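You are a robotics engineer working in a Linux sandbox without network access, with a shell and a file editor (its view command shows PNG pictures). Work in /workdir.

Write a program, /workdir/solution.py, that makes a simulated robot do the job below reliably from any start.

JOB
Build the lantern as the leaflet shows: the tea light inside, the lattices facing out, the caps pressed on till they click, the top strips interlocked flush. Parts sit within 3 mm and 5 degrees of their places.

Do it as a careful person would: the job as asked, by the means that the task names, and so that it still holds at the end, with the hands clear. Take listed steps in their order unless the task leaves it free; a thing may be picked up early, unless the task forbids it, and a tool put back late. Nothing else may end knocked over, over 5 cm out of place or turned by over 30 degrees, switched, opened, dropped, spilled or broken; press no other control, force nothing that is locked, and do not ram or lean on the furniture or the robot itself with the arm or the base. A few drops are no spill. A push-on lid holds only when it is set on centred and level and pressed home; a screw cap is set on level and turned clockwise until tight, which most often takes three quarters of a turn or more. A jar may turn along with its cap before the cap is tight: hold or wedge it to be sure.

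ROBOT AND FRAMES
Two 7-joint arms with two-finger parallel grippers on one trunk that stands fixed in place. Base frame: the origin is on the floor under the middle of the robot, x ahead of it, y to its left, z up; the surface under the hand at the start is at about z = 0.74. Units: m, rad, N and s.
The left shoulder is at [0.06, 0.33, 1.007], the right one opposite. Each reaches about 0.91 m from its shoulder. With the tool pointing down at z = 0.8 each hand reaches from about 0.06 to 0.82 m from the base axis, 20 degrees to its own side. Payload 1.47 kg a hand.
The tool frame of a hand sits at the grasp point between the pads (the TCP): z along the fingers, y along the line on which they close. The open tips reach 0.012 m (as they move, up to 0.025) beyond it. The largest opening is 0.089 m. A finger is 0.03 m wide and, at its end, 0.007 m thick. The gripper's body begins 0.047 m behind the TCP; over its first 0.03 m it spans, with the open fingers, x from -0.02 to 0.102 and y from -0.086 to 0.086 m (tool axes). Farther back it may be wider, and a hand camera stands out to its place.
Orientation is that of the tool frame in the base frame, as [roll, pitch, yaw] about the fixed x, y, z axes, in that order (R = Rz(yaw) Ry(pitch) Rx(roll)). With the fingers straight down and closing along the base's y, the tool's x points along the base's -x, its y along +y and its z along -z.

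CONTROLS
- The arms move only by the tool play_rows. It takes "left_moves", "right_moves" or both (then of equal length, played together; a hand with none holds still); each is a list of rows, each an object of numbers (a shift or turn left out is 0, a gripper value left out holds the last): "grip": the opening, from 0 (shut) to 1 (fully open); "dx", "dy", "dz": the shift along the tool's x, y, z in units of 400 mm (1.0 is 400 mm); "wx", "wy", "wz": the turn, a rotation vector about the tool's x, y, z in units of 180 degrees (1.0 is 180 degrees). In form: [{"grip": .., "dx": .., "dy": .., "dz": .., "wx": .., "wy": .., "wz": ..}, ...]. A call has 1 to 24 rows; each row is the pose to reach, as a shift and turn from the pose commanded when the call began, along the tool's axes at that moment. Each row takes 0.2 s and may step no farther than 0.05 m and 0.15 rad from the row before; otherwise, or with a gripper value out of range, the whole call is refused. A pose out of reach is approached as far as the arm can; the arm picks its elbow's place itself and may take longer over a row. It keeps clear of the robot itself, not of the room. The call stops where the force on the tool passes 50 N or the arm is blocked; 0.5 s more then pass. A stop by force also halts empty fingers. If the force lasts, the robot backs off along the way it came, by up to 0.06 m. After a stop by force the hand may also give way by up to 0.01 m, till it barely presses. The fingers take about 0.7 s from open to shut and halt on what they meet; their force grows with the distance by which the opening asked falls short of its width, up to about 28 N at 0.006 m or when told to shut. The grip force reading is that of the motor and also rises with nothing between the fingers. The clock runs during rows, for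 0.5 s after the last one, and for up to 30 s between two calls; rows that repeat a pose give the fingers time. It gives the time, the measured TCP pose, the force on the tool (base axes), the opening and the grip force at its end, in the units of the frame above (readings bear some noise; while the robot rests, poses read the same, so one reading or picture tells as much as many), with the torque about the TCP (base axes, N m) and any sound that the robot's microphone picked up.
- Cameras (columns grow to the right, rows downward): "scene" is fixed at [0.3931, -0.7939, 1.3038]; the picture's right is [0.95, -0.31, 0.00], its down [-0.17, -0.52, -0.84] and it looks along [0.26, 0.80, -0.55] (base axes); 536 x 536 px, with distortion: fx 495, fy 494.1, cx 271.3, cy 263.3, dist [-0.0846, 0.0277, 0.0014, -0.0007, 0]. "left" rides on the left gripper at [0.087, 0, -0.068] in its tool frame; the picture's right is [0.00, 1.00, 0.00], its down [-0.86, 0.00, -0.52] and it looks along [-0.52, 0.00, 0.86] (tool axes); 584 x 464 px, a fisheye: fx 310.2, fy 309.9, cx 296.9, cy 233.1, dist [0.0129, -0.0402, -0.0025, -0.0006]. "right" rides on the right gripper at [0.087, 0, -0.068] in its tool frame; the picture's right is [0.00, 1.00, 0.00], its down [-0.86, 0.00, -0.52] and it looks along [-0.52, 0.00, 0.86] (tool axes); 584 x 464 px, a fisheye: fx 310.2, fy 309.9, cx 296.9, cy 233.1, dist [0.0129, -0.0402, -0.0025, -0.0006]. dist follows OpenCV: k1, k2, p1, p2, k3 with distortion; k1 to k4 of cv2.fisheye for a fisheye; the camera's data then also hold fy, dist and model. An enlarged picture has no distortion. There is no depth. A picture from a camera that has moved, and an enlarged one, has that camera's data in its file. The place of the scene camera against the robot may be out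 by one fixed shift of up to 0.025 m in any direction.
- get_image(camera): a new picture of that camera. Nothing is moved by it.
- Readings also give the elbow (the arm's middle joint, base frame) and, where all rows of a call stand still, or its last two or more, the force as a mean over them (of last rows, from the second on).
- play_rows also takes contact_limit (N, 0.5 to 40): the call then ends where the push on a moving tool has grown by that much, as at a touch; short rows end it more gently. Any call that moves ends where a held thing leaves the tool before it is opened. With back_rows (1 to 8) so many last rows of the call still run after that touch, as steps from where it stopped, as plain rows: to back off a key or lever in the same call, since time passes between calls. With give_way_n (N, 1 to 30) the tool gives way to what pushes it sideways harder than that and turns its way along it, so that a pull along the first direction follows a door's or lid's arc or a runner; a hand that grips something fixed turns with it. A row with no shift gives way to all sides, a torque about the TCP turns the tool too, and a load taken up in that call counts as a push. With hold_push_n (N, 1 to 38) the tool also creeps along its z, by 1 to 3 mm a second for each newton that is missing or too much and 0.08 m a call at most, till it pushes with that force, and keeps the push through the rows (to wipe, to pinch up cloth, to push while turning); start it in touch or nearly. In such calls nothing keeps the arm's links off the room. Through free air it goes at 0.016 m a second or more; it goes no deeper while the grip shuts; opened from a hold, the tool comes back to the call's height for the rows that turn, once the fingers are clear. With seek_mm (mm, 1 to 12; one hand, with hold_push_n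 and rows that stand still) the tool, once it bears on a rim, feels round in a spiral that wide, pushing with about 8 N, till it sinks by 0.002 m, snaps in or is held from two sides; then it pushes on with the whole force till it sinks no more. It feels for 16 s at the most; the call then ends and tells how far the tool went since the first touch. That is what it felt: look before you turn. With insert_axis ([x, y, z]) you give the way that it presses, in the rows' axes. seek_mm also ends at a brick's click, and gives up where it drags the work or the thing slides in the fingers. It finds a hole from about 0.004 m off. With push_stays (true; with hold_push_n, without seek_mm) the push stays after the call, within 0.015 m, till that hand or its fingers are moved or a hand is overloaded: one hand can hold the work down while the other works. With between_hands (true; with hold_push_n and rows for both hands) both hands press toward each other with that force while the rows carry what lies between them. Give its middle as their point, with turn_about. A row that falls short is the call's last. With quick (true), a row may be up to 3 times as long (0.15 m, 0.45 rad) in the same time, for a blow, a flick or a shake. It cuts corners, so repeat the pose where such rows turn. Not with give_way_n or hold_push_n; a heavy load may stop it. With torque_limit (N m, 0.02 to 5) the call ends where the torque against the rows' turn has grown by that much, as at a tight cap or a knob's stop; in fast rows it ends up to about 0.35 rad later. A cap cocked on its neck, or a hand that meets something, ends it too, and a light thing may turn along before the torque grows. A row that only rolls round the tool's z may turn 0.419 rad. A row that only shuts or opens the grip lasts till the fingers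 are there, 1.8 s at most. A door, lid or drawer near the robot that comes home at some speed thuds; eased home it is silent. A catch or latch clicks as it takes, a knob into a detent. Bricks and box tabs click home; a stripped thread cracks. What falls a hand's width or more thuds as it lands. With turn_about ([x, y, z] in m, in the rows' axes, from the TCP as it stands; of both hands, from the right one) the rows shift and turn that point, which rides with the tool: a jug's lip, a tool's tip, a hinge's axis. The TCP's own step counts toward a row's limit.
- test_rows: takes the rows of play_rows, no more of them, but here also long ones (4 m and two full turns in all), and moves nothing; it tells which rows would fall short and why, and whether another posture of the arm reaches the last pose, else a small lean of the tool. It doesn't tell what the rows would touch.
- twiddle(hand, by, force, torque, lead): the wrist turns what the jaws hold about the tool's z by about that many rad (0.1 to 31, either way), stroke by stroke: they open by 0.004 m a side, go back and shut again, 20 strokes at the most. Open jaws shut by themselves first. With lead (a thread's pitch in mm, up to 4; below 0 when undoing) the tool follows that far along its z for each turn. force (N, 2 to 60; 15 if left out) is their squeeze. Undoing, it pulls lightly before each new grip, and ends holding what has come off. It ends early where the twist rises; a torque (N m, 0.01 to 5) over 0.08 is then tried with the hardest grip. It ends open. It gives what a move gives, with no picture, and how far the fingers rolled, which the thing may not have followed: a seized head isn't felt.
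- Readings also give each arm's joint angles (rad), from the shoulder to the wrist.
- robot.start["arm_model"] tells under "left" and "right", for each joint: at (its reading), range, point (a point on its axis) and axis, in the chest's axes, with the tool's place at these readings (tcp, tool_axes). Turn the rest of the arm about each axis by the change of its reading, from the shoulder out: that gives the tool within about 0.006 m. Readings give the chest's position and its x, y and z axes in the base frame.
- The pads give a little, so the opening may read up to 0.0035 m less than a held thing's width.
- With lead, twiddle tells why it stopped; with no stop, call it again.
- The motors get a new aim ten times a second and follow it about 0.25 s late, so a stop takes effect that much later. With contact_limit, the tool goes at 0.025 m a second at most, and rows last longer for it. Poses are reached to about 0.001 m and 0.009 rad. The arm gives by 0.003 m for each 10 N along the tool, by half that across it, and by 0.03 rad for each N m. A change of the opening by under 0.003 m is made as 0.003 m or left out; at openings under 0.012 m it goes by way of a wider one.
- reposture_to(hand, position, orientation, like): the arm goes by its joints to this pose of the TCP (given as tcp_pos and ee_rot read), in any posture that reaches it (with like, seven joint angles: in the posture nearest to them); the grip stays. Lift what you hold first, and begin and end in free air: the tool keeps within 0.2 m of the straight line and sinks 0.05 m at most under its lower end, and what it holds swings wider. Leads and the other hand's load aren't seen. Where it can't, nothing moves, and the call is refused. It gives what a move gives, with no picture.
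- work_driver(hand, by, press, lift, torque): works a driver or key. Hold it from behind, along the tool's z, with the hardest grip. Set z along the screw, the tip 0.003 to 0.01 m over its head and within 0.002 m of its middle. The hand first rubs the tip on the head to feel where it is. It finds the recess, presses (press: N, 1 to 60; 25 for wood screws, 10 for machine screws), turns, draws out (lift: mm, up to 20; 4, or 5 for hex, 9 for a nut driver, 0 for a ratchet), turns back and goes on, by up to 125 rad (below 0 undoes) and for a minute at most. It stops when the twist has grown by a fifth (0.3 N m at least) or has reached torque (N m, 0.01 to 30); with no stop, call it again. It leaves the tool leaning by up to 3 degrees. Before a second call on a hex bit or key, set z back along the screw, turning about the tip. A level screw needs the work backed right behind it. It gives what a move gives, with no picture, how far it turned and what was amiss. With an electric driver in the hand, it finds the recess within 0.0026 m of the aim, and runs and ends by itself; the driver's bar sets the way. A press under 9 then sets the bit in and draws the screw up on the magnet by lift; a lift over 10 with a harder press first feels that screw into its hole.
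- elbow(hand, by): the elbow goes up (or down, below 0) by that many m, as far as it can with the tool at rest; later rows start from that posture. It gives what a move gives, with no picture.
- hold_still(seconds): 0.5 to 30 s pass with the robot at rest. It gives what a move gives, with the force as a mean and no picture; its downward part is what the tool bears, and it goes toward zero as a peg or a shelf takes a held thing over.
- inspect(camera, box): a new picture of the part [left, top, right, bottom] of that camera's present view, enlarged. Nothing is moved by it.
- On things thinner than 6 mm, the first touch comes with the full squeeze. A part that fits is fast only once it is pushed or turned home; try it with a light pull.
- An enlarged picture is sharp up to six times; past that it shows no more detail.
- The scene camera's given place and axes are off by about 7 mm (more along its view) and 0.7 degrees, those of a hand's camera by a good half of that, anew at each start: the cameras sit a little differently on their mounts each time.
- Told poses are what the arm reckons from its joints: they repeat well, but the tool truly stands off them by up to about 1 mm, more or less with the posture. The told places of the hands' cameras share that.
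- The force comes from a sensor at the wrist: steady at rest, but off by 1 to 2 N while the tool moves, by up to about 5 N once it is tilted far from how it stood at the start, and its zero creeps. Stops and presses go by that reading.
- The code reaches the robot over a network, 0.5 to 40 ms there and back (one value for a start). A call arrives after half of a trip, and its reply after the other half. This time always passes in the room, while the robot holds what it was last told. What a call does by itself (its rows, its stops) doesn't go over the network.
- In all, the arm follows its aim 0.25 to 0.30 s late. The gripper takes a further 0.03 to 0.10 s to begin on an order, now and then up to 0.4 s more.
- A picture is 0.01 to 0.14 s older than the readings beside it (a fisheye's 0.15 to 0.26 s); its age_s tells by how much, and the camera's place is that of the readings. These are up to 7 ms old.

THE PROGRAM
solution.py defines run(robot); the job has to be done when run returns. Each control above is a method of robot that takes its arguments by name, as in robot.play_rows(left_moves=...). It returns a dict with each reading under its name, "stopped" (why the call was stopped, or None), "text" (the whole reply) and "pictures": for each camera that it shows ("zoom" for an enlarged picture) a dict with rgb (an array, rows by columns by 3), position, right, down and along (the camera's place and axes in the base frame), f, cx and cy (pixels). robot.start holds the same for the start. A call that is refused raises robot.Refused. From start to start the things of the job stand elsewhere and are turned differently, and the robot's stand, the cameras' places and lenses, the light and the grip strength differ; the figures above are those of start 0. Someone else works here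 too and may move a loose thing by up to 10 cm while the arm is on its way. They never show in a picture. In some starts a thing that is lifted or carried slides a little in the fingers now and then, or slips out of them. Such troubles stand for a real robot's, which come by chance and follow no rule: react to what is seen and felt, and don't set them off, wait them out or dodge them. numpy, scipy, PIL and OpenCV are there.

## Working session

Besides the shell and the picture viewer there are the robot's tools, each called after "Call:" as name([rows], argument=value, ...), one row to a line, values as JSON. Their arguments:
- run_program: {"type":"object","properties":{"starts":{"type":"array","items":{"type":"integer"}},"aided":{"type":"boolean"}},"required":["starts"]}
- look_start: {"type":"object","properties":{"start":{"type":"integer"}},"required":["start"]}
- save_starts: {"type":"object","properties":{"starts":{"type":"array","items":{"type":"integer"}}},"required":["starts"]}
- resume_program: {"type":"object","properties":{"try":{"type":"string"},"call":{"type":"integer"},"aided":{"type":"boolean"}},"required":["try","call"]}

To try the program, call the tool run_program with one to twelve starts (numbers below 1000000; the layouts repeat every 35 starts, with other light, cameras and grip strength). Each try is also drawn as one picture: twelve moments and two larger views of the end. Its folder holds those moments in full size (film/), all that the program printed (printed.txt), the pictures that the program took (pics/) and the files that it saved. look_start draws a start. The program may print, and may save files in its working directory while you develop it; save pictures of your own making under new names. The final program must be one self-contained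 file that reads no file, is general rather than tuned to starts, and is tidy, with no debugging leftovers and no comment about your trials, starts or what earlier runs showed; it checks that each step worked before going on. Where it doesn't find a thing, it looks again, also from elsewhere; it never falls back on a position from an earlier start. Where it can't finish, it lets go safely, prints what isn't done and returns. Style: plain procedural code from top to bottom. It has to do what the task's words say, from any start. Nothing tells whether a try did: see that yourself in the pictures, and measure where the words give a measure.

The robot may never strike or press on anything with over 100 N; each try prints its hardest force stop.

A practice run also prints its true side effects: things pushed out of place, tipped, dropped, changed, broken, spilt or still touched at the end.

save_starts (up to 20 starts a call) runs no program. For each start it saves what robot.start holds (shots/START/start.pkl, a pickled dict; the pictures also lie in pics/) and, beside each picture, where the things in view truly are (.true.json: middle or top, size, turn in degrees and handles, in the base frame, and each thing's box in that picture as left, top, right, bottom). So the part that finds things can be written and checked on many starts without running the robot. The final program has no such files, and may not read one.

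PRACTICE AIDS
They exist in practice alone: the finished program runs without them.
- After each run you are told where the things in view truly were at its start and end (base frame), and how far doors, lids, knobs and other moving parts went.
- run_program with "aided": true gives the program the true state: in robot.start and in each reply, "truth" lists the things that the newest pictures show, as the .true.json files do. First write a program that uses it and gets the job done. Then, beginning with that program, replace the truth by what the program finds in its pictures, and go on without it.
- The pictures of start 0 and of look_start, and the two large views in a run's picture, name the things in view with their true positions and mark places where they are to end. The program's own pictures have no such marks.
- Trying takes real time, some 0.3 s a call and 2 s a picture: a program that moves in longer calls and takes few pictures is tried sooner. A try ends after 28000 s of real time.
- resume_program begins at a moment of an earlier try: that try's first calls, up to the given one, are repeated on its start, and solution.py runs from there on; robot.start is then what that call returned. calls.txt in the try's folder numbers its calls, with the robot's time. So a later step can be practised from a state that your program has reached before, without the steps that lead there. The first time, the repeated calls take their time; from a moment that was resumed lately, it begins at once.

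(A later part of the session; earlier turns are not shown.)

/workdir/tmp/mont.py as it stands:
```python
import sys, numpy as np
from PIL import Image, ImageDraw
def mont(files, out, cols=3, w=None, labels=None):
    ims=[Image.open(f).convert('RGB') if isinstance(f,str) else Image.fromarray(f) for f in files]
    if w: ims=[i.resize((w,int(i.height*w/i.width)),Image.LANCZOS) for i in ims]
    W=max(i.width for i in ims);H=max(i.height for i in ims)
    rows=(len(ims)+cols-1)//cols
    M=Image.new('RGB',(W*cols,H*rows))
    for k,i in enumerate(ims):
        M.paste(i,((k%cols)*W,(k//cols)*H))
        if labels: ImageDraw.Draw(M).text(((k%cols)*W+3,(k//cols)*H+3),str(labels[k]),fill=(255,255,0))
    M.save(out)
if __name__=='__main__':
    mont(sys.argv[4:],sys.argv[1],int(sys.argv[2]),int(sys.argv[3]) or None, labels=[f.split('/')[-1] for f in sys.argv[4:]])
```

View /workdir/tmp/m0.png

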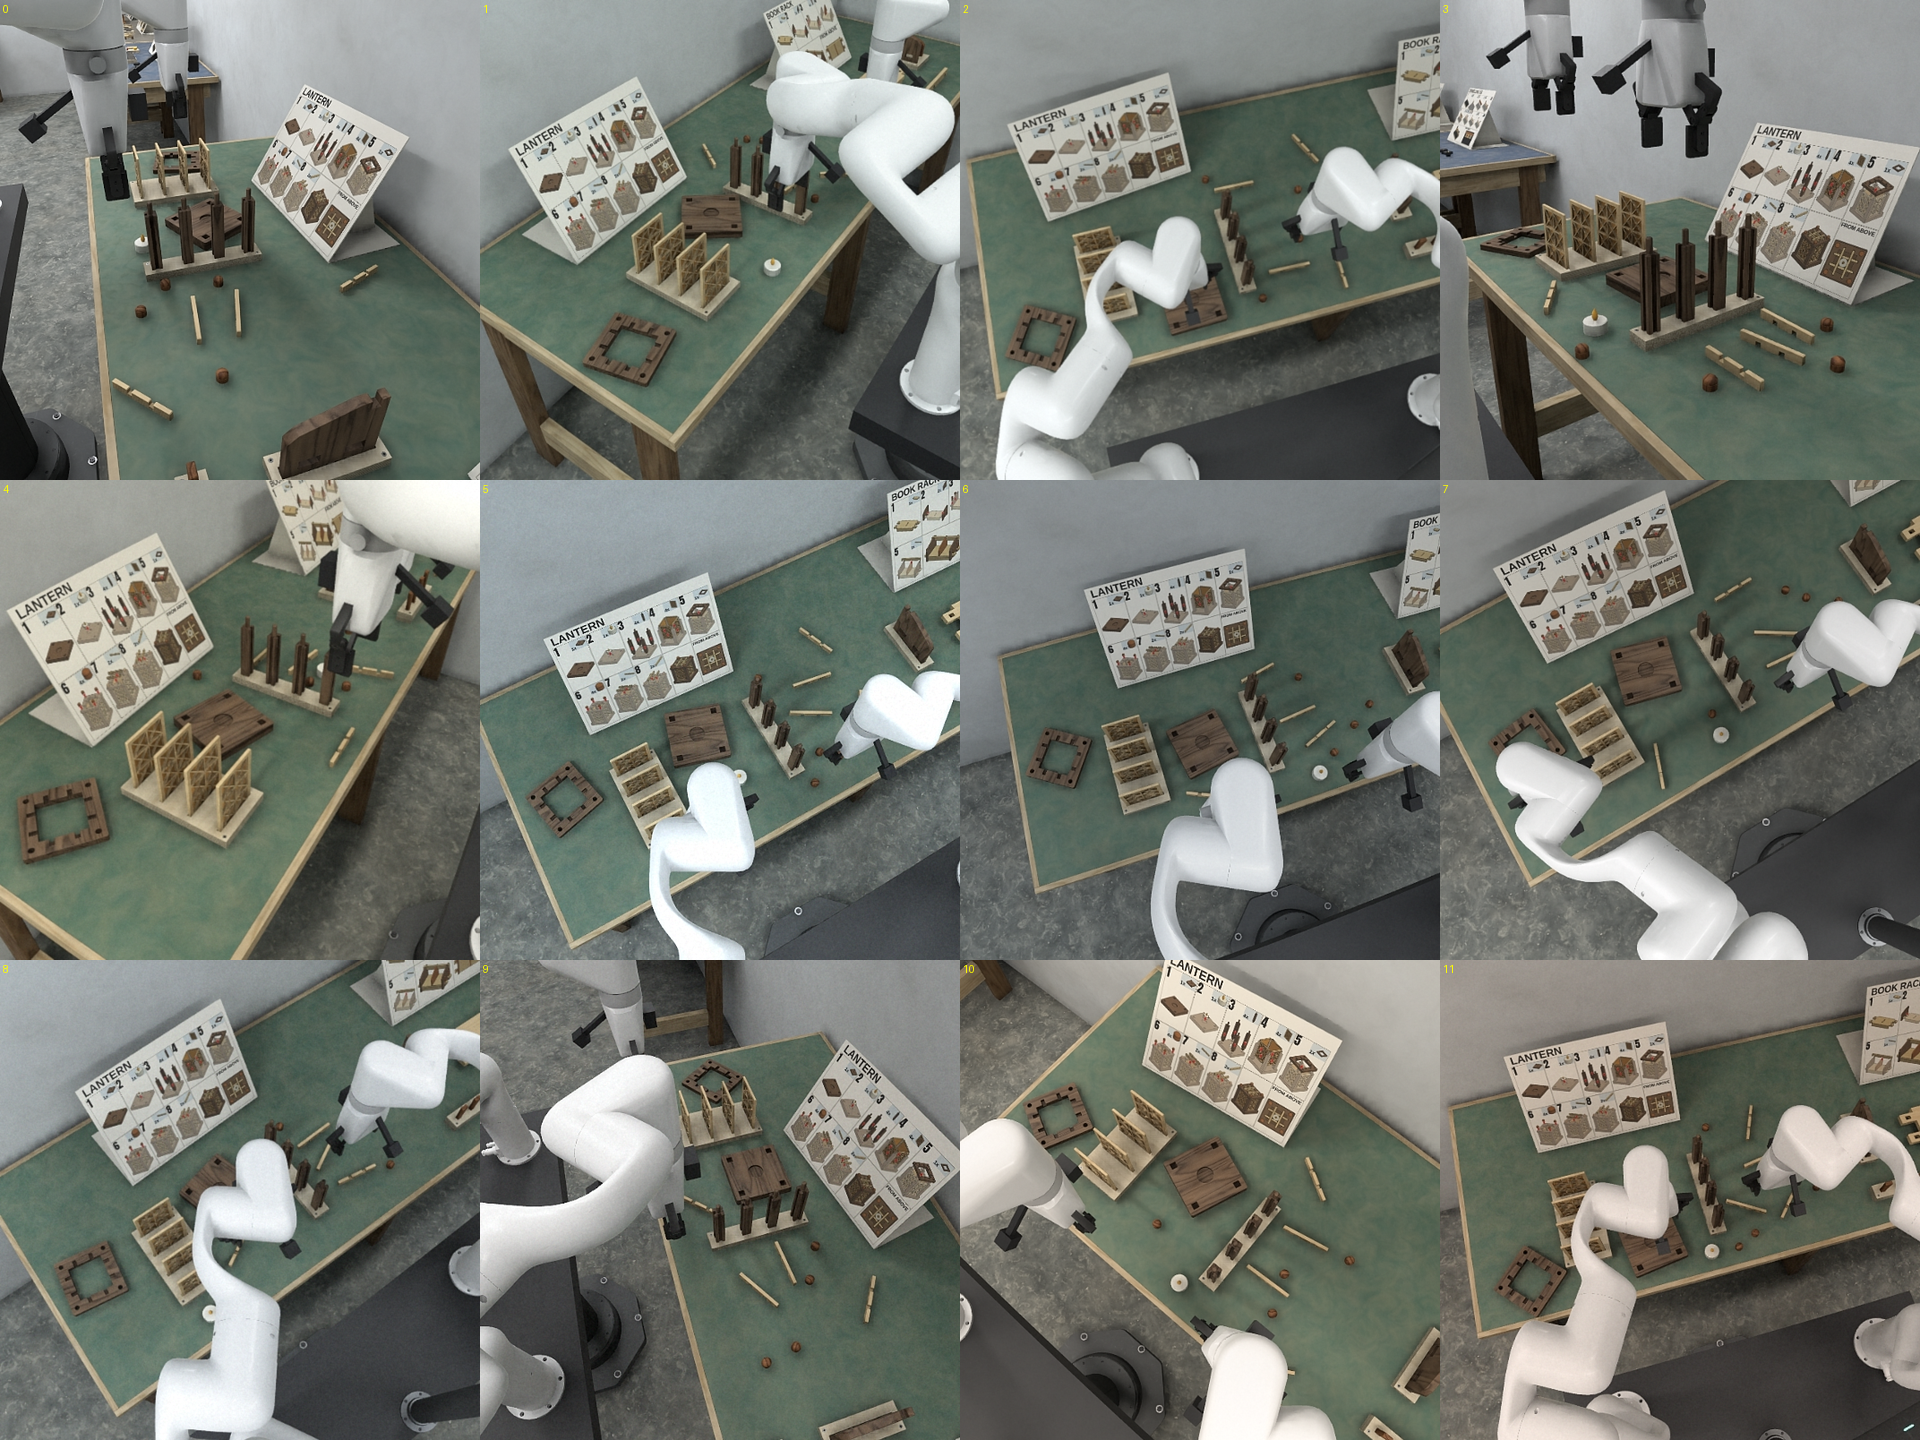

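```bash
cd /workdir; ls shots/*/pics/*scene.true.json | wc -l; python3 - <<'E'
import json,glob,pickle
for i in range(35):
    d=pickle.load(open(f'shots/{i}/start.pkl','rb'))
    print('==',i,d['left_tcp_pos'],d['right_tcp_pos'],d['chest position'],d['pictures']['scene']['position'], d['pictures']['left']['rgb'].shape, d['pictures']['left']['f'],d['pictures']['left']['model'], d['pictures']['scene']['rgb'].shape, d['pictures']['scene']['model'])
    th={}
    for f in glob.glob(f'shots/{i}/pics/*.true.json'):
        for t in json.load(open(f))['things']:
            th[(t['name'],tuple(t['centre']))]=t
    if th:
      names=sorted(set(k[0] for k in th))
      for n in names:
        print('    ',n,[(*t['centre'],t['yaw'],t['tilt']) for k,t in sorted(th.items()) if k[0]==n])
E
```

```text
15
== 0 [0.5847, 0.2298, 0.9894] [0.4146, -0.2064, 1.0322] [-0.0002, -0.0, 1.007] [ 0.3931 -0.7939  1.3038] (464, 584, 3) 310.2 fisheye (536, 536, 3) radial
     battery tea light [(0.455, 0.028, 0.76, -34.0, 0)]
     cherry cap [(0.478, -0.121, 0.749, -89.0, 0)]
     grooved post [(0.47, -0.07, 0.826, -180.0, 0), (0.535, -0.07, 0.826, 90.0, 0), (0.6, -0.07, 0.826, 90.0, 0), (0.665, -0.07, 0.826, -180.0, 0)]
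     lantern base [(0.615, 0.077, 0.751, -153.0, 0)]
     lantern top frame [(0.616, 0.46, 0.747, 167.0, 0)]
     lattice panel [(0.48, 0.28, 0.806, -90.0, 0), (0.54, 0.28, 0.806, -90.0, 0), (0.6, 0.28, 0.806, -90.0, 0), (0.66, 0.28, 0.806, -90.0, 0)]
     notched strip [(0.398, -0.373, 0.748, 131.0, 0), (0.513, -0.232, 0.748, -97.0, 180), (0.59, -0.237, 0.748, -105.0, 180), (0.853, -0.219, 0.748, 20.0, 0)]
== 1 [0.447, 0.2469, 0.9841] [0.4515, -0.1987, 0.9818] [-0.0001, -0.0001, 1.0071] [0.0481 1.0757 1.6678] (464, 584, 3) 310.2 fisheye (536, 536, 3) radial
     battery tea light [(0.476, 0.234, 0.76, -155.0, 0)]
     cherry cap [(0.521, -0.055, 0.749, -156.0, 0)]
     grooved post [(0.52, 0.03, 0.826, -180.0, 0), (0.585, 0.03, 0.826, 90.0, 0), (0.65, 0.03, 0.826, 90.0, 0), (0.715, 0.03, 0.826, -180.0, 0)]
     lantern base [(0.699, 0.162, 0.751, 37.0, 0)]
     lantern top frame [(0.589, 0.589, 0.747, -76.0, 0)]
     lattice panel [(0.53, 0.38, 0.806, -90.0, 0), (0.59, 0.38, 0.806, -90.0, 0), (0.65, 0.38, 0.806, -90.0, 0), (0.71, 0.38, 0.806, -90.0, 0)]
     notched strip [(0.519, -0.196, 0.748, 42.0, 0), (0.595, -0.088, 0.748, -95.0, 180), (0.639, -0.072, 0.748, -76.0, 180), (0.869, -0.062, 0.748, -37.0, 0)]
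== 2 [0.4124, 0.2109, 1.0181] [0.4517, -0.0976, 1.0537] [0.0, -0.0001, 1.007] [0.041  0.2834 2.1899] (464, 584, 3) 310.2 fisheye (536, 536, 3) radial
== 3 [0.4245, 0.1844, 1.0702] [0.4353, -0.1589, 1.0453] [-0.0, -0.0002, 1.0071] [ 0.0309 -0.7026  1.1444] (464, 584, 3) 310.2 fisheye (536, 536, 3) radial
== 4 [0.399, 0.2341, 1.0833] [0.4543, -0.0887, 0.9967] [0.0001, 0.0001, 1.0069] [0.2387 0.8264 1.4691] (464, 584, 3) 310.2 fisheye (536, 536, 3) radial
== 5 [0.4115, 0.2116, 1.0917] [0.4412, -0.1401, 0.9902] [-0.0, 0.0001, 1.0069] [0.2207 0.3098 2.1406] (464, 584, 3) 310.2 fisheye (536, 536, 3) radial
== 6 [0.4288, 0.1743, 1.0638] [0.4432, -0.1343, 1.0261] [0.0, -0.0, 1.007] [0.3569 0.2458 1.8111] (464, 584, 3) 310.2 fisheye (536, 536, 3) radial
     battery tea light [(0.504, -0.126, 0.76, 76.0, 0)]
     cherry cap [(0.545, -0.188, 0.749, 175.0, 0)]
     grooved post [(0.57, -0.02, 0.826, 180.0, 0), (0.635, -0.02, 0.826, 90.0, 0), (0.7, -0.02, 0.826, 90.0, 0), (0.765, -0.02, 0.826, 180.0, 0)]
     lantern base [(0.679, 0.144, 0.751, -81.0, 0)]
     lantern top frame [(0.761, 0.523, 0.747, -32.0, 0)]
     lattice panel [(0.58, 0.33, 0.806, -90.0, 0), (0.64, 0.33, 0.806, -90.0, 0), (0.7, 0.33, 0.806, -90.0, 0), (0.76, 0.33, 0.806, -90.0, 0)]
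     notched strip [(0.541, 0.174, 0.748, 66.0, 0), (0.605, -0.173, 0.748, 112.0, 0), (0.679, -0.135, 0.748, -83.0, 180), (0.834, -0.076, 0.748, -77.0, 180)]
== 7 [0.504, 0.4363, 1.0481] [0.453, -0.0949, 1.036] [0.0, -0.0, 1.0069] [0.2622 0.2872 2.1652] (464, 584, 3) 310.2 fisheye (536, 536, 3) radial
== 8 [0.3764, 0.1085, 1.0789] [0.4244, -0.1845, 1.0414] [0.0001, -0.0001, 1.0069] [0.1044 0.3564 2.1209] (464, 584, 3) 310.2 fisheye (536, 536, 3) radial
     battery tea light [(0.355, 0.248, 0.76, 169.0, 0)]
     cherry cap [(0.398, -0.354, 0.749, -96.0, 0)]
     grooved post [(0.42, -0.12, 0.826, -180.0, 0), (0.485, -0.12, 0.826, 90.0, 0), (0.55, -0.12, 0.826, 90.0, 0), (0.615, -0.12, 0.826, -180.0, 0)]
     lantern base [(0.598, 0.05, 0.751, 14.0, 0)]
     lantern top frame [(0.596, 0.432, 0.747, -99.0, 0)]
     lattice panel [(0.43, 0.23, 0.806, -90.0, 0), (0.49, 0.23, 0.806, -90.0, 0), (0.55, 0.23, 0.806, -90.0, 0), (0.61, 0.23, 0.806, -90.0, 0)]
     notched strip [(0.428, -0.263, 0.748, 81.0, 0), (0.451, 0.095, 0.748, 120.0, 0), (0.524, -0.239, 0.748, -62.0, 180), (0.582, -0.245, 0.748, -87.0, 180)]
== 9 [0.4293, 0.1732, 1.0777] [0.4156, -0.2037, 1.0876] [-0.0002, 0.0, 1.0071] [ 0.4195 -0.5651  1.6751] (464, 584, 3) 310.2 fisheye (536, 536, 3) radial
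     battery tea light [(0.46, 0.117, 0.76, 64.0, 0)]
     cherry cap [(0.532, -0.421, 0.749, 72.0, 0)]
     grooved post [(0.52, -0.12, 0.826, -180.0, 0), (0.585, -0.12, 0.826, 90.0, 0), (0.65, -0.12, 0.826, 90.0, 0), (0.715, -0.12, 0.826, -180.0, 0)]
     lantern base [(0.666, 0.038, 0.751, -91.0, 0)]
     lantern top frame [(0.658, 0.415, 0.747, 125.0, 0)]
     lattice panel [(0.53, 0.23, 0.806, -90.0, 0), (0.59, 0.23, 0.806, -90.0, 0), (0.65, 0.23, 0.806, -90.0, 0), (0.71, 0.23, 0.806, -90.0, 0)]
     notched strip [(0.502, -0.016, 0.748, -46.0, 0), (0.568, -0.267, 0.748, -60.0, 180), (0.649, -0.223, 0.748, -87.0, 180), (0.798, -0.362, 0.748, -126.0, 0)]
== 10 [0.426, 0.1814, 1.0445] [0.4234, -0.1877, 1.0271] [0.0001, 0.0, 1.0069] [ 0.4311 -0.1351  1.7936] (464, 584, 3) 310.2 fisheye (536, 536, 3) radial
     battery tea light [(0.461, -0.021, 0.76, -134.0, 0)]
     cherry cap [(0.747, -0.286, 0.749, -131.0, 0)]
     grooved post [(0.52, -0.07, 0.826, -180.0, 0), (0.585, -0.07, 0.826, 90.0, 0), (0.65, -0.07, 0.826, 90.0, 0), (0.715, -0.07, 0.826, -180.0, 0)]
     lantern base [(0.69, 0.095, 0.751, 158.0, 0)]
     lantern top frame [(0.577, 0.478, 0.747, 154.0, 0)]
     lattice panel [(0.53, 0.28, 0.806, -90.0, 0), (0.59, 0.28, 0.806, -90.0, 0), (0.65, 0.28, 0.806, -90.0, 0), (0.71, 0.28, 0.806, -90.0, 0)]
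     notched strip [(0.446, -0.286, 0.748, -61.0, 0), (0.591, -0.169, 0.748, -87.0, 180), (0.723, -0.177, 0.748, -79.0, 180), (0.852, -0.11, 0.748, 57.0, 0)]
== 11 [0.4387, 0.1467, 1.0423] [0.4441, -0.1307, 1.0428] [0.0, -0.0, 1.0068] [0.0673 0.207  2.1276] (464, 584, 3) 310.2 fisheye (536, 536, 3) radial
== 12 [0.392, 0.246, 1.0639] [0.4572, -0.0727, 1.0038] [-0.0, 0.0, 1.0071] [ 0.3819 -0.6228  1.1198] (464, 584, 3) 310.2 fisheye (536, 536, 3) radial
     battery tea light [(0.708, 0.234, 0.76, 47.0, 0)]
     cherry cap [(0.408, -0.011, 0.749, 142.0, 0)]
     grooved post [(0.47, 0.03, 0.826, -180.0, 0), (0.535, 0.03, 0.826, 90.0, 0), (0.6, 0.03, 0.826, 90.0, 0), (0.665, 0.03, 0.826, -180.0, 0)]
     lantern base [(0.585, 0.19, 0.751, -90.0, 0)]
     lantern top frame [(0.553, 0.591, 0.747, 56.0, 0)]
     lattice panel [(0.48, 0.38, 0.806, -90.0, 0), (0.54, 0.38, 0.806, -90.0, 0), (0.6, 0.38, 0.806, -90.0, 0), (0.66, 0.38, 0.806, -90.0, 0)]
     notched strip [(0.431, 0.111, 0.748, -20.0, 0), (0.622, -0.073, 0.748, -71.0, 180), (0.694, -0.124, 0.748, -97.0, 180), (0.749, -0.003, 0.748, 24.0, 0)]
== 13 [0.591, 0.2917, 1.0135] [0.3722, -0.1219, 1.0758] [0.0001, 0.0001, 1.007] [0.338  0.3261 1.8306] (464, 584, 3) 310.2 fisheye (536, 536, 3) radial
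== 14 [0.4603, 0.2845, 1.0578] [0.4321, -0.1638, 1.0143] [0.0001, -0.0, 1.0069] [0.33   0.0491 1.821 ] (464, 584, 3) 310.2 fisheye (536, 536, 3) radial
== 15 [0.4543, 0.224, 1.0093] [0.4222, -0.1902, 1.0583] [-0.0, -0.0001, 1.0071] [0.1269 0.2378 1.7921] (464, 584, 3) 310.2 fisheye (536, 536, 3) radial
== 16 [0.4079, 0.2196, 1.039] [0.4322, -0.1638, 1.0714] [-0.0001, 0.0, 1.0071] [0.195  0.0447 2.1531] (464, 584, 3) 310.2 fisheye (536, 536, 3) radial
== 17 [0.4029, 0.2274, 1.0327] [0.4538, -0.09, 0.9944] [0.0001, 0.0002, 1.007] [0.1889 1.1305 1.6987] (464, 584, 3) 310.2 fisheye (536, 536, 3) radial
== 18 [0.3929, 0.2438, 1.081] [0.505, -0.0256, 1.0838] [-0.0001, -0.0001, 1.0071] [0.2369 0.4333 2.135 ] (464, 584, 3) 310.2 fisheye (536, 536, 3) radial
     battery tea light [(0.449, -0.186, 0.76, 134.0, 0)]
     cherry cap [(0.59, -0.283, 0.749, -106.0, 0)]
     grooved post [(0.52, 0.03, 0.826, -180.0, 0), (0.585, 0.03, 0.826, 90.0, 0), (0.65, 0.03, 0.826, 90.0, 0), (0.715, 0.03, 0.826, -180.0, 0)]
     lantern base [(0.72, 0.215, 0.751, 97.0, 0)]
     lantern top frame [(0.538, 0.561, 0.747, -104.0, 0)]
     lattice panel [(0.53, 0.38, 0.806, -90.0, 0), (0.59, 0.38, 0.806, -90.0, 0), (0.65, 0.38, 0.806, -90.0, 0), (0.71, 0.38, 0.806, -90.0, 0)]
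     notched strip [(0.465, -0.079, 0.748, 25.0, 0), (0.506, 0.196, 0.748, 78.0, 0), (0.569, -0.142, 0.748, -87.0, 180), (0.667, -0.118, 0.748, -108.0, 180)]
== 19 [0.4242, 0.184, 1.0499] [0.4831, -0.2275, 1.0006] [0.0, -0.0001, 1.007] [ 0.1883 -0.7632  1.0697] (464, 584, 3) 310.2 fisheye (536, 536, 3) radial
     battery tea light [(0.735, 0.239, 0.76, -144.0, 0)]
     cherry cap [(0.84, -0.241, 0.749, 121.0, 0)]
     grooved post [(0.47, -0.07, 0.826, -180.0, 0), (0.535, -0.07, 0.826, 90.0, 0), (0.6, -0.07, 0.826, 90.0, 0), (0.665, -0.07, 0.826, -180.0, 0)]
     lantern base [(0.563, 0.086, 0.751, -81.0, 0)]
     lantern top frame [(0.473, 0.46, 0.747, 146.0, 0)]
     lattice panel [(0.48, 0.28, 0.806, -90.0, 0), (0.54, 0.28, 0.806, -90.0, 0), (0.6, 0.28, 0.806, -90.0, 0), (0.66, 0.28, 0.806, -90.0, 0)]
     notched strip [(0.464, -0.303, 0.748, 19.0, 0), (0.558, -0.206, 0.748, -92.0, 180), (0.696, 0.066, 0.748, 121.0, 0), (0.739, -0.14, 0.748, -83.0, 180)]
== 20 [0.4437, 0.2612, 1.0827] [0.3743, -0.1151, 1.0896] [-0.0002, 0.0002, 1.007] [0.3168 0.0607 1.8551] (464, 584, 3) 310.2 fisheye (536, 536, 3) radial
== 21 [0.4385, 0.149, 1.0649] [0.4853, -0.2968, 0.9948] [-0.0001, -0.0002, 1.0069] [0.337  0.1683 1.8218] (464, 584, 3) 310.2 fisheye (536, 536, 3) radial
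== 22 [0.4306, 0.2665, 1.0125] [0.4313, -0.1669, 1.0082] [0.0001, 0.0002, 1.007] [ 0.3799 -0.1671  1.8131] (464, 584, 3) 310.2 fisheye (536, 536, 3) radial
     battery tea light [(0.463, 0.26, 0.76, 122.0, 0)]
     cherry cap [(0.584, 0.051, 0.749, -162.0, 0)]
     grooved post [(0.52, -0.07, 0.826, -180.0, 0), (0.585, -0.07, 0.826, 90.0, 0), (0.65, -0.07, 0.826, 90.0, 0), (0.715, -0.07, 0.826, -180.0, 0)]
     lantern base [(0.699, 0.078, 0.751, -79.0, 0)]
     lantern top frame [(0.703, 0.457, 0.747, 49.0, 0)]
     lattice panel [(0.53, 0.28, 0.806, -90.0, 0), (0.59, 0.28, 0.806, -90.0, 0), (0.65, 0.28, 0.806, -90.0, 0), (0.71, 0.28, 0.806, -90.0, 0)]
     notched strip [(0.483, -0.004, 0.748, -1.0, 0), (0.534, 0.17, 0.748, 2.0, 0), (0.569, -0.23, 0.748, -90.0, 180), (0.657, -0.234, 0.748, -89.0, 180)]
== 23 [0.291, 0.6571, 1.0522] [0.3895, -0.0393, 1.0487] [0.0002, 0.0001, 1.0071] [0.4463 0.3726 1.8626] (464, 584, 3) 310.2 fisheye (536, 536, 3) radial
     battery tea light [(0.483, 0.217, 0.76, 150.0, 0)]
     cherry cap [(0.573, 0.213, 0.749, -176.0, 0)]
     grooved post [(0.57, 0.08, 0.826, 180.0, 0), (0.635, 0.08, 0.826, 90.0, 0), (0.7, 0.08, 0.826, 90.0, 0), (0.765, 0.08, 0.826, 180.0, 0)]
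     lantern base [(0.759, 0.208, 0.751, 103.0, 0)]
     lantern top frame [(0.726, 0.605, 0.747, 5.0, 0)]
     lattice panel [(0.58, 0.43, 0.806, -90.0, 0), (0.64, 0.43, 0.806, -90.0, 0), (0.7, 0.43, 0.806, -90.0, 0), (0.76, 0.43, 0.806, -90.0, 0)]
     notched strip [(0.561, 0.291, 0.748, 151.0, 0), (0.6, -0.22, 0.748, -171.0, 0), (0.662, -0.044, 0.748, -61.0, 180), (0.736, -0.065, 0.748, -100.0, 180)]
== 24 [0.4756, 0.4067, 0.9998] [0.4562, -0.0791, 1.0497] [-0.0001, -0.0002, 1.007] [ 0.0448 -0.0078  2.1168] (464, 584, 3) 310.2 fisheye (536, 536, 3) radial
== 25 [0.4226, 0.188, 1.0721] [0.3652, -0.1416, 1.079] [0.0, -0.0001, 1.007] [ 0.3932 -0.0152  1.8385] (464, 584, 3) 310.2 fisheye (536, 536, 3) radial
== 26 [0.4476, 0.4599, 1.0405] [0.4561, -0.0775, 1.0216] [-0.0001, 0.0, 1.007] [0.2424 0.9467 1.4142] (464, 584, 3) 310.2 fisheye (536, 536, 3) radial
== 27 [0.3634, 0.2864, 1.0919] [0.4484, -0.1147, 1.0199] [-0.0, -0.0, 1.0071] [0.2952 0.4601 1.8495] (464, 584, 3) 310.2 fisheye (536, 536, 3) radial
     battery tea light [(0.666, 0.249, 0.76, 154.0, 0)]
     cherry cap [(0.798, -0.29, 0.749, 121.0, 0)]
     grooved post [(0.47, 0.03, 0.826, 180.0, 0), (0.535, 0.03, 0.826, 90.0, 0), (0.6, 0.03, 0.826, 90.0, 0), (0.665, 0.03, 0.826, 180.0, 0)]
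     lantern base [(0.48, 0.221, 0.751, -177.0, 0)]
     lantern top frame [(0.623, 0.562, 0.747, 70.0, 0)]
     lattice panel [(0.48, 0.38, 0.806, -90.0, 0), (0.54, 0.38, 0.806, -90.0, 0), (0.6, 0.38, 0.806, -90.0, 0), (0.66, 0.38, 0.806, -90.0, 0)]
     notched strip [(0.494, 0.095, 0.748, -179.0, 0), (0.526, -0.064, 0.748, -56.0, 180), (0.603, -0.066, 0.748, -97.0, 180), (0.776, -0.199, 0.748, -29.0, 0)]
== 28 [0.4702, 0.2506, 1.0166] [0.4428, -0.1375, 1.0617] [-0.0002, 0.0, 1.0071] [0.0596 0.8211 1.2621] (464, 584, 3) 310.2 fisheye (536, 536, 3) radial
== 29 [0.433, 0.1636, 1.0013] [0.4144, -0.2064, 1.0631] [0.0001, -0.0001, 1.0069] [0.3027 0.2402 1.8228] (464, 584, 3) 310.2 fisheye (536, 536, 3) radial
     battery tea light [(0.377, -0.094, 0.76, -170.0, 0)]
     cherry cap [(0.408, -0.409, 0.749, -58.0, 0)]
     grooved post [(0.47, -0.07, 0.826, -180.0, 0), (0.535, -0.07, 0.826, 90.0, 0), (0.6, -0.07, 0.826, 90.0, 0), (0.665, -0.07, 0.826, -180.0, 0)]
     lantern base [(0.644, 0.083, 0.751, 158.0, 0)]
     lantern top frame [(0.573, 0.478, 0.747, -91.0, 0)]
     lattice panel [(0.48, 0.28, 0.806, -90.0, 0), (0.54, 0.28, 0.806, -90.0, 0), (0.6, 0.28, 0.806, -90.0, 0), (0.66, 0.28, 0.806, -90.0, 0)]
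     notched strip [(0.516, -0.291, 0.748, -84.0, 0), (0.57, -0.183, 0.748, -83.0, 180), (0.643, -0.184, 0.748, -67.0, 180), (0.789, -0.194, 0.748, 115.0, 0)]
== 30 [0.4438, 0.1306, 1.0075] [0.5029, -0.2796, 0.9883] [0.0, -0.0001, 1.0069] [ 0.4354 -0.1842  1.8154] (464, 584, 3) 310.2 fisheye (536, 536, 3) radial
     battery tea light [(0.487, 0.087, 0.76, -47.0, 0)]
     cherry cap [(0.808, -0.318, 0.749, -152.0, 0)]
     grooved post [(0.52, -0.12, 0.826, -180.0, 0), (0.585, -0.12, 0.826, 90.0, 0), (0.65, -0.12, 0.826, 90.0, 0), (0.715, -0.12, 0.826, -180.0, 0)]
     lantern base [(0.675, 0.038, 0.751, -24.0, 0)]
     lantern top frame [(0.535, 0.405, 0.747, -90.0, 0)]
     lattice panel [(0.53, 0.23, 0.806, -90.0, 0), (0.59, 0.23, 0.806, -90.0, 0), (0.65, 0.23, 0.806, -90.0, 0), (0.71, 0.23, 0.806, -90.0, 0)]
     notched strip [(0.428, -0.09, 0.748, 66.0, 0), (0.498, -0.314, 0.748, -176.0, 0), (0.617, -0.218, 0.748, -89.0, 180), (0.807, -0.227, 0.748, -57.0, 180)]
== 31 [0.4911, 0.1082, 1.0148] [0.3914, -0.2463, 1.0798] [0.0001, 0.0001, 1.007] [ 0.1491 -1.0174  1.5543] (464, 584, 3) 310.2 fisheye (536, 536, 3) radial
== 32 [0.4231, 0.1895, 1.013] [0.4318, -0.1662, 1.0652] [0.0001, 0.0001, 1.0068] [0.1872 0.4412 2.1338] (464, 584, 3) 310.2 fisheye (536, 536, 3) radial
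== 33 [0.3949, 0.241, 1.0429] [0.4573, -0.0715, 1.0216] [-0.0, -0.0001, 1.0069] [0.1213 0.5404 2.065 ] (464, 584, 3) 310.2 fisheye (536, 536, 3) radial
     battery tea light [(0.355, 0.493, 0.76, 13.0, 0)]
     cherry cap [(0.387, -0.047, 0.749, 163.0, 0)]
     grooved post [(0.42, 0.03, 0.826, -180.0, 0), (0.485, 0.03, 0.826, 90.0, 0), (0.55, 0.03, 0.826, 90.0, 0), (0.615, 0.03, 0.826, -180.0, 0)]
     lantern base [(0.518, 0.192, 0.751, 125.0, 0)]
     lantern top frame [(0.604, 0.558, 0.747, -112.0, 0)]
     lattice panel [(0.43, 0.38, 0.806, -90.0, 0), (0.49, 0.38, 0.806, -90.0, 0), (0.55, 0.38, 0.806, -90.0, 0), (0.61, 0.38, 0.806, -90.0, 0)]
     notched strip [(0.408, -0.184, 0.748, -169.0, 0), (0.473, -0.07, 0.748, -96.0, 180), (0.56, -0.075, 0.748, -61.0, 180), (0.722, -0.072, 0.748, 49.0, 0)]
== 34 [0.4307, 0.2482, 1.0169] [0.5621, -0.1872, 0.9817] [-0.0001, 0.0, 1.0071] [0.4613 0.207  1.8314] (464, 584, 3) 310.2 fisheye (536, 536, 3) radial
```

```bash
cd /workdir; cat > tmp/base.py <<'E'
import numpy as np, cv2, pickle
from scipy.spatial.transform import Rotation as Rot

def down(yaw=0.0, pitch=0.0):
    return Rot.from_euler('z', yaw).as_matrix() @ Rot.from_euler('y', -pitch).as_matrix() @ np.diag([-1., 1., -1.])

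S = {}
def pose(h):
    r = S['r']
    return np.array(r[h+'_tcp_pos']), Rot.from_euler('xyz', r[h+'_ee_rot']).as_matrix()

def move(robot, h, p, R, grip=None, step=0.04, **kw):
    while True:
        p0, R0 = pose(h)
        d = R0.T @ (np.array(p) - p0); w = Rot.from_matrix(R0.T @ R).as_rotvec()
        n = int(max(1, np.ceil(np.linalg.norm(d)/step), np.ceil(np.linalg.norm(w)/0.14)))
        rows = []
        for k in range(1, min(n, 24)+1):
            f = k/n
            row = dict(zip(['dx','dy','dz','wx','wy','wz'], map(float, [*(d*f/0.4), *(w*f/np.pi)])))
            if grip is not None: row['grip'] = grip
            rows.append(row)
        S['r'] = robot.play_rows(**{h+'_moves': rows}, **kw)
        if n <= 24 or S['r']['stopped']: return S['r']
E
cat tmp/base.py > solution.py; cat >> solution.py <<'E'
def run(robot):
    S['r'] = robot.start
    r = move(robot,'left',[0.62,0.12,1.05],down(0,0.5))
    print(r['text']); print(r.keys(), r['pictures'].keys())
    r = robot.get_image(camera='left'); print(r['text'])
    for box in ([150,60,440,330],[150,60,300,200],[290,60,440,200],[150,190,300,330],[290,190,440,330]):
        r = robot.inspect(camera='left', box=box); print(r['text'])
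        z=r['pictures']['zoom']; print({k:(v if k!='rgb' else v.shape) for k,v in z.items()})
    r = robot.inspect(camera='scene', box=[270,80,470,300])
E
```

```text
(no output)
```

Call:
run_program(starts=[0])

```text
start 0: the program ran to its end; ended at 2 s after 8 calls; force stops 0; side effects: none; picture: runs/004_start0/film.png
truly, at the start (base frame, m): lantern base middle [0.615, 0.077, 0.751], turned -153.0 degrees; battery tea light middle [0.455, 0.028, 0.76], turned -34.0 degrees; grooved post middle [0.47, -0.07, 0.826], turned -180.0 degrees; lattice panel middle [0.48, 0.28, 0.806], turned -90.0 degrees; notched strip middle [0.853, -0.219, 0.748], turned 20.0 degrees; grooved post middle [0.535, -0.07, 0.826], turned 90.0 degrees; lattice panel middle [0.54, 0.28, 0.806], turned -90.0 degrees; notched strip middle [0.398, -0.373, 0.748], turned 131.0 degrees; grooved post middle [0.6, -0.07, 0.826], turned 90.0 degrees; lattice panel middle [0.6, 0.28, 0.806], turned -90.0 degrees; notched strip middle [0.59, -0.237, 0.748], turned -105.0 degrees; grooved post middle [0.665, -0.07, 0.826], turned -180.0 degrees; lattice panel middle [0.66, 0.28, 0.806], turned -90.0 degrees; notched strip middle [0.513, -0.232, 0.748], turned -97.0 degrees; lantern top frame middle [0.616, 0.46, 0.747], turned 167.0 degrees; cherry cap middle [0.478, -0.121, 0.749], turned -89.0 degrees
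truly, at the end (base frame, m): lantern base middle [0.615, 0.077, 0.751], turned -153.0 degrees; battery tea light middle [0.455, 0.028, 0.76], turned -34.0 degrees; grooved post middle [0.47, -0.07, 0.826], turned -180.0 degrees; lattice panel middle [0.48, 0.28, 0.806], turned -90.0 degrees; notched strip middle [0.853, -0.219, 0.748], turned 20.0 degrees; grooved post middle [0.535, -0.07, 0.826], turned 90.0 degrees; lattice panel middle [0.54, 0.28, 0.806], turned -90.0 degrees; notched strip middle [0.398, -0.373, 0.748], turned 131.0 degrees; grooved post middle [0.6, -0.07, 0.826], turned 90.0 degrees; lattice panel middle [0.6, 0.28, 0.806], turned -90.0 degrees; notched strip middle [0.59, -0.237, 0.748], turned -105.0 degrees; grooved post middle [0.665, -0.07, 0.826], turned -180.0 degrees; lattice panel middle [0.66, 0.28, 0.806], turned -90.0 degrees; notched strip middle [0.513, -0.232, 0.748], turned -97.0 degrees; lantern top frame middle [0.616, 0.46, 0.747], turned 167.0 degrees; cherry cap middle [0.478, -0.121, 0.749], turned -89.0 degrees
ft_elbow: [0.1361, 0.315, 1.294]
right_tcp_pos: [0.4145, -0.2065, 1.0322]
right_ee_rot: [-3.141, 0.0, -3.142]
right_contact_force: [-0.1, -0.1, -0.1]
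right_moment: [0.01, -0.02, 0.0]
right_width: 0.0887
right_finger_force: 0.1
right_joint angles: [1.386, -0.574, -0.833, 2.183, -0.422, 1.386, -2.417]
right_elbow: [0.0739, -0.465, 1.2722]
left joints allow a turn about the tool's z of: [0.524, -5.585]
chest position: [-0.0002, -0.0, 1.007]
chest axes: [[1.0, 0.0, 0.0], [0.0, 1.0, 0.0], [0.0, 0.0, 1.0]]
dict_keys(['stopped', 'text', 'time_s', 'left_tcp_pos', 'left_ee_rot', 'left_contact_force', 'left_moment', 'left_width', 'left_finger_force', 'left_joint angles', 'left_elbow', 'right_tcp_pos', 'right_ee_rot', 'right_contact_force', 'right_moment', 'right_width', 'right_finger_force', 'right_joint angles', 'right_elbow', "left joints allow a turn about the tool's z of", 'chest position', 'chest axes', 'pictures']) dict_keys([])
taken
1.63 times; it has an f, cx and cy of its own
{'position': array([0.511 , 0.12  , 1.0676]), 'right': array([1.0e-04, 1.0e+00, 1.7e-03]), 'down': array([ 0.5009, -0.0016,  0.8655]), 'along': array([ 8.655e-01,  7.000e-04, -5.009e-01]), 'f': 506.4, 'cx': 296.4, 'cy': 377.9, 'age_s': 0.188, 'rgb': (584, 584, 3)}
3.15 times; it has an f, cx and cy of its own
{'position': array([0.511 , 0.12  , 1.0675]), 'right': array([2.0e-04, 1.0e+00, 1.6e-03]), 'down': array([ 0.5009, -0.0016,  0.8655]), 'along': array([ 8.655e-01,  7.000e-04, -5.009e-01]), 'f': 978.4, 'cx': 572.9, 'cy': 682.4, 'age_s': 0.205, 'rgb': (584, 584, 3)}
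3.18 times; it has an f, cx and cy of its own
{'position': array([0.511 , 0.1201, 1.0675]), 'right': array([2.0e-04, 1.0e+00, 1.6e-03]), 'down': array([ 0.501 , -0.0016,  0.8655]), 'along': array([ 8.655e-01,  6.000e-04, -5.010e-01]), 'f': 985.8, 'cx': 24.4, 'cy': 683.3, 'age_s': 0.188, 'rgb': (584, 584, 3)}
3.47 times; it has an f, cx and cy of its own
{'position': array([0.511 , 0.1201, 1.0675]), 'right': array([2.0e-04, 1.0e+00, 1.6e-03]), 'down': array([ 0.501 , -0.0015,  0.8655]), 'along': array([ 8.655e-01,  6.000e-04, -5.010e-01]), 'f': 1076.8, 'cx': 572.7, 'cy': 184.3, 'age_s': 0.204, 'rgb': (584, 584, 3)}
3.50 times; it has an f, cx and cy of its own
{'position': array([0.511 , 0.1201, 1.0675]), 'right': array([1.0e-04, 1.0e+00, 1.5e-03]), 'down': array([ 0.501 , -0.0015,  0.8655]), 'along': array([ 8.655e-01,  6.000e-04, -5.010e-01]), 'f': 1084.8, 'cx': 24.5, 'cy': 183.9, 'age_s': 0.187, 'rgb': (584, 584, 3)}
```

```bash
cd /workdir; ls -R runs/004_start0; cat runs/004_start0/calls.txt; head -30 runs/004_start0/printed.txt; python3 tmp/mont.py tmp/m.png 3 0 runs/004_start0/pics/00[2-9]*.png
```

```text
runs/004_start0:
calls.txt
film
film.png
pics
printed.txt
solution.py

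runs/004_start0/film:
00_0s.png
01_0s.png
02_0s.png
03_0s.png
04_0s.png
05_0s.png
06_2s.png
07_2s.png
08_2s.png
09_2s.png
10_2s.png
11_2s.png

runs/004_start0/pics:
000_left.json
000_left.png
000_right.json
000_right.png
000_scene.json
000_scene.png
002_left.json
002_left.png
003_zoom.json
003_zoom.png
004_zoom.json
004_zoom.png
005_zoom.json
005_zoom.png
006_zoom.json
006_zoom.png
007_zoom.json
007_zoom.png
008_zoom.json
008_zoom.png
1 1.6 s play_rows
2 1.6 s get_image
3 1.6 s inspect
4 1.7 s inspect
5 1.8 s inspect
6 1.8 s inspect
7 1.9 s inspect
8 1.9 s inspect
time_s: 1.6
left_tcp_pos: [0.62, 0.1193, 1.0499]
left_ee_rot: [3.138, 0.503, 3.14]
left_contact_force: [-0.1, -0.5, 0.2]
left_moment: [0.08, 0.01, 0.07]
left_width: 0.0887
left_finger_force: 0.1
left_joint angles: [-0.253, 0.101, 0.693, 1.88, -0.393, 0.756, -2.491]
left_elbow: [0.1361, 0.315, 1.294]
right_tcp_pos: [0.4145, -0.2065, 1.0322]
right_ee_rot: [-3.141, 0.0, -3.142]
right_contact_force: [-0.1, -0.1, -0.1]
right_moment: [0.01, -0.02, 0.0]
right_width: 0.0887
right_finger_force: 0.1
right_joint angles: [1.386, -0.574, -0.833, 2.183, -0.422, 1.386, -2.417]
right_elbow: [0.0739, -0.465, 1.2722]
left joints allow a turn about the tool's z of: [0.524, -5.585]
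chest position: [-0.0002, -0.0, 1.007]
chest axes: [[1.0, 0.0, 0.0], [0.0, 1.0, 0.0], [0.0, 0.0, 1.0]]
dict_keys(['stopped', 'text', 'time_s', 'left_tcp_pos', 'left_ee_rot', 'left_contact_force', 'left_moment', 'left_width', 'left_finger_force', 'left_joint angles', 'left_elbow', 'right_tcp_pos', 'right_ee_rot', 'right_contact_force', 'right_moment', 'right_width', 'right_finger_force', 'right_joint angles', 'right_elbow', "left joints allow a turn about the tool's z of", 'chest position', 'chest axes', 'pictures']) dict_keys([])
taken
1.63 times; it has an f, cx and cy of its own
{'position': array([0.511 , 0.12  , 1.0676]), 'right': array([1.0e-04, 1.0e+00, 1.7e-03]), 'down': array([ 0.5009, -0.0016,  0.8655]), 'along': array([ 8.655e-01,  7.000e-04, -5.009e-01]), 'f': 506.4, 'cx': 296.4, 'cy': 377.9, 'age_s': 0.188, 'rgb': (584, 584, 3)}
3.15 times; it has an f, cx and cy of its own
{'position': array([0.511 , 0.12  , 1.0675]), 'right': array([2.0e-04, 1.0e+00, 1.6e-03]), 'down': array([ 0.5009, -0.0016,  0.8655]), 'along': array([ 8.655e-01,  7.000e-04, -5.009e-01]), 'f': 978.4, 'cx': 572.9, 'cy': 682.4, 'age_s': 0.205, 'rgb': (584, 584, 3)}
3.18 times; it has an f, cx and cy of its own
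{'position': array([0.511 , 0.1201, 1.0675]), 'right': array([2.0e-04, 1.0e+00, 1.6e-03]), 'down': array([ 0.501 , -0.0016,  0.8655]), 'along': array([ 8.655e-01,  6.000e-04, -5.010e-01]), 'f': 985.8, 'cx': 24.4, 'cy': 683.3, 'age_s': 0.188, 'rgb': (584, 584, 3)}
3.47 times; it has an f, cx and cy of its own
{'position': array([0.511 , 0.1201, 1.0675]), 'right': array([2.0e-04, 1.0e+00, 1.6e-03]), 'down': array([ 0.501 , -0.0015,  0.8655]), 'along': array([ 8.655e-01,  6.000e-04, -5.010e-01]), 'f': 1076.8, 'cx': 572.7, 'cy': 184.3, 'age_s': 0.204, 'rgb': (584, 584, 3)}
```

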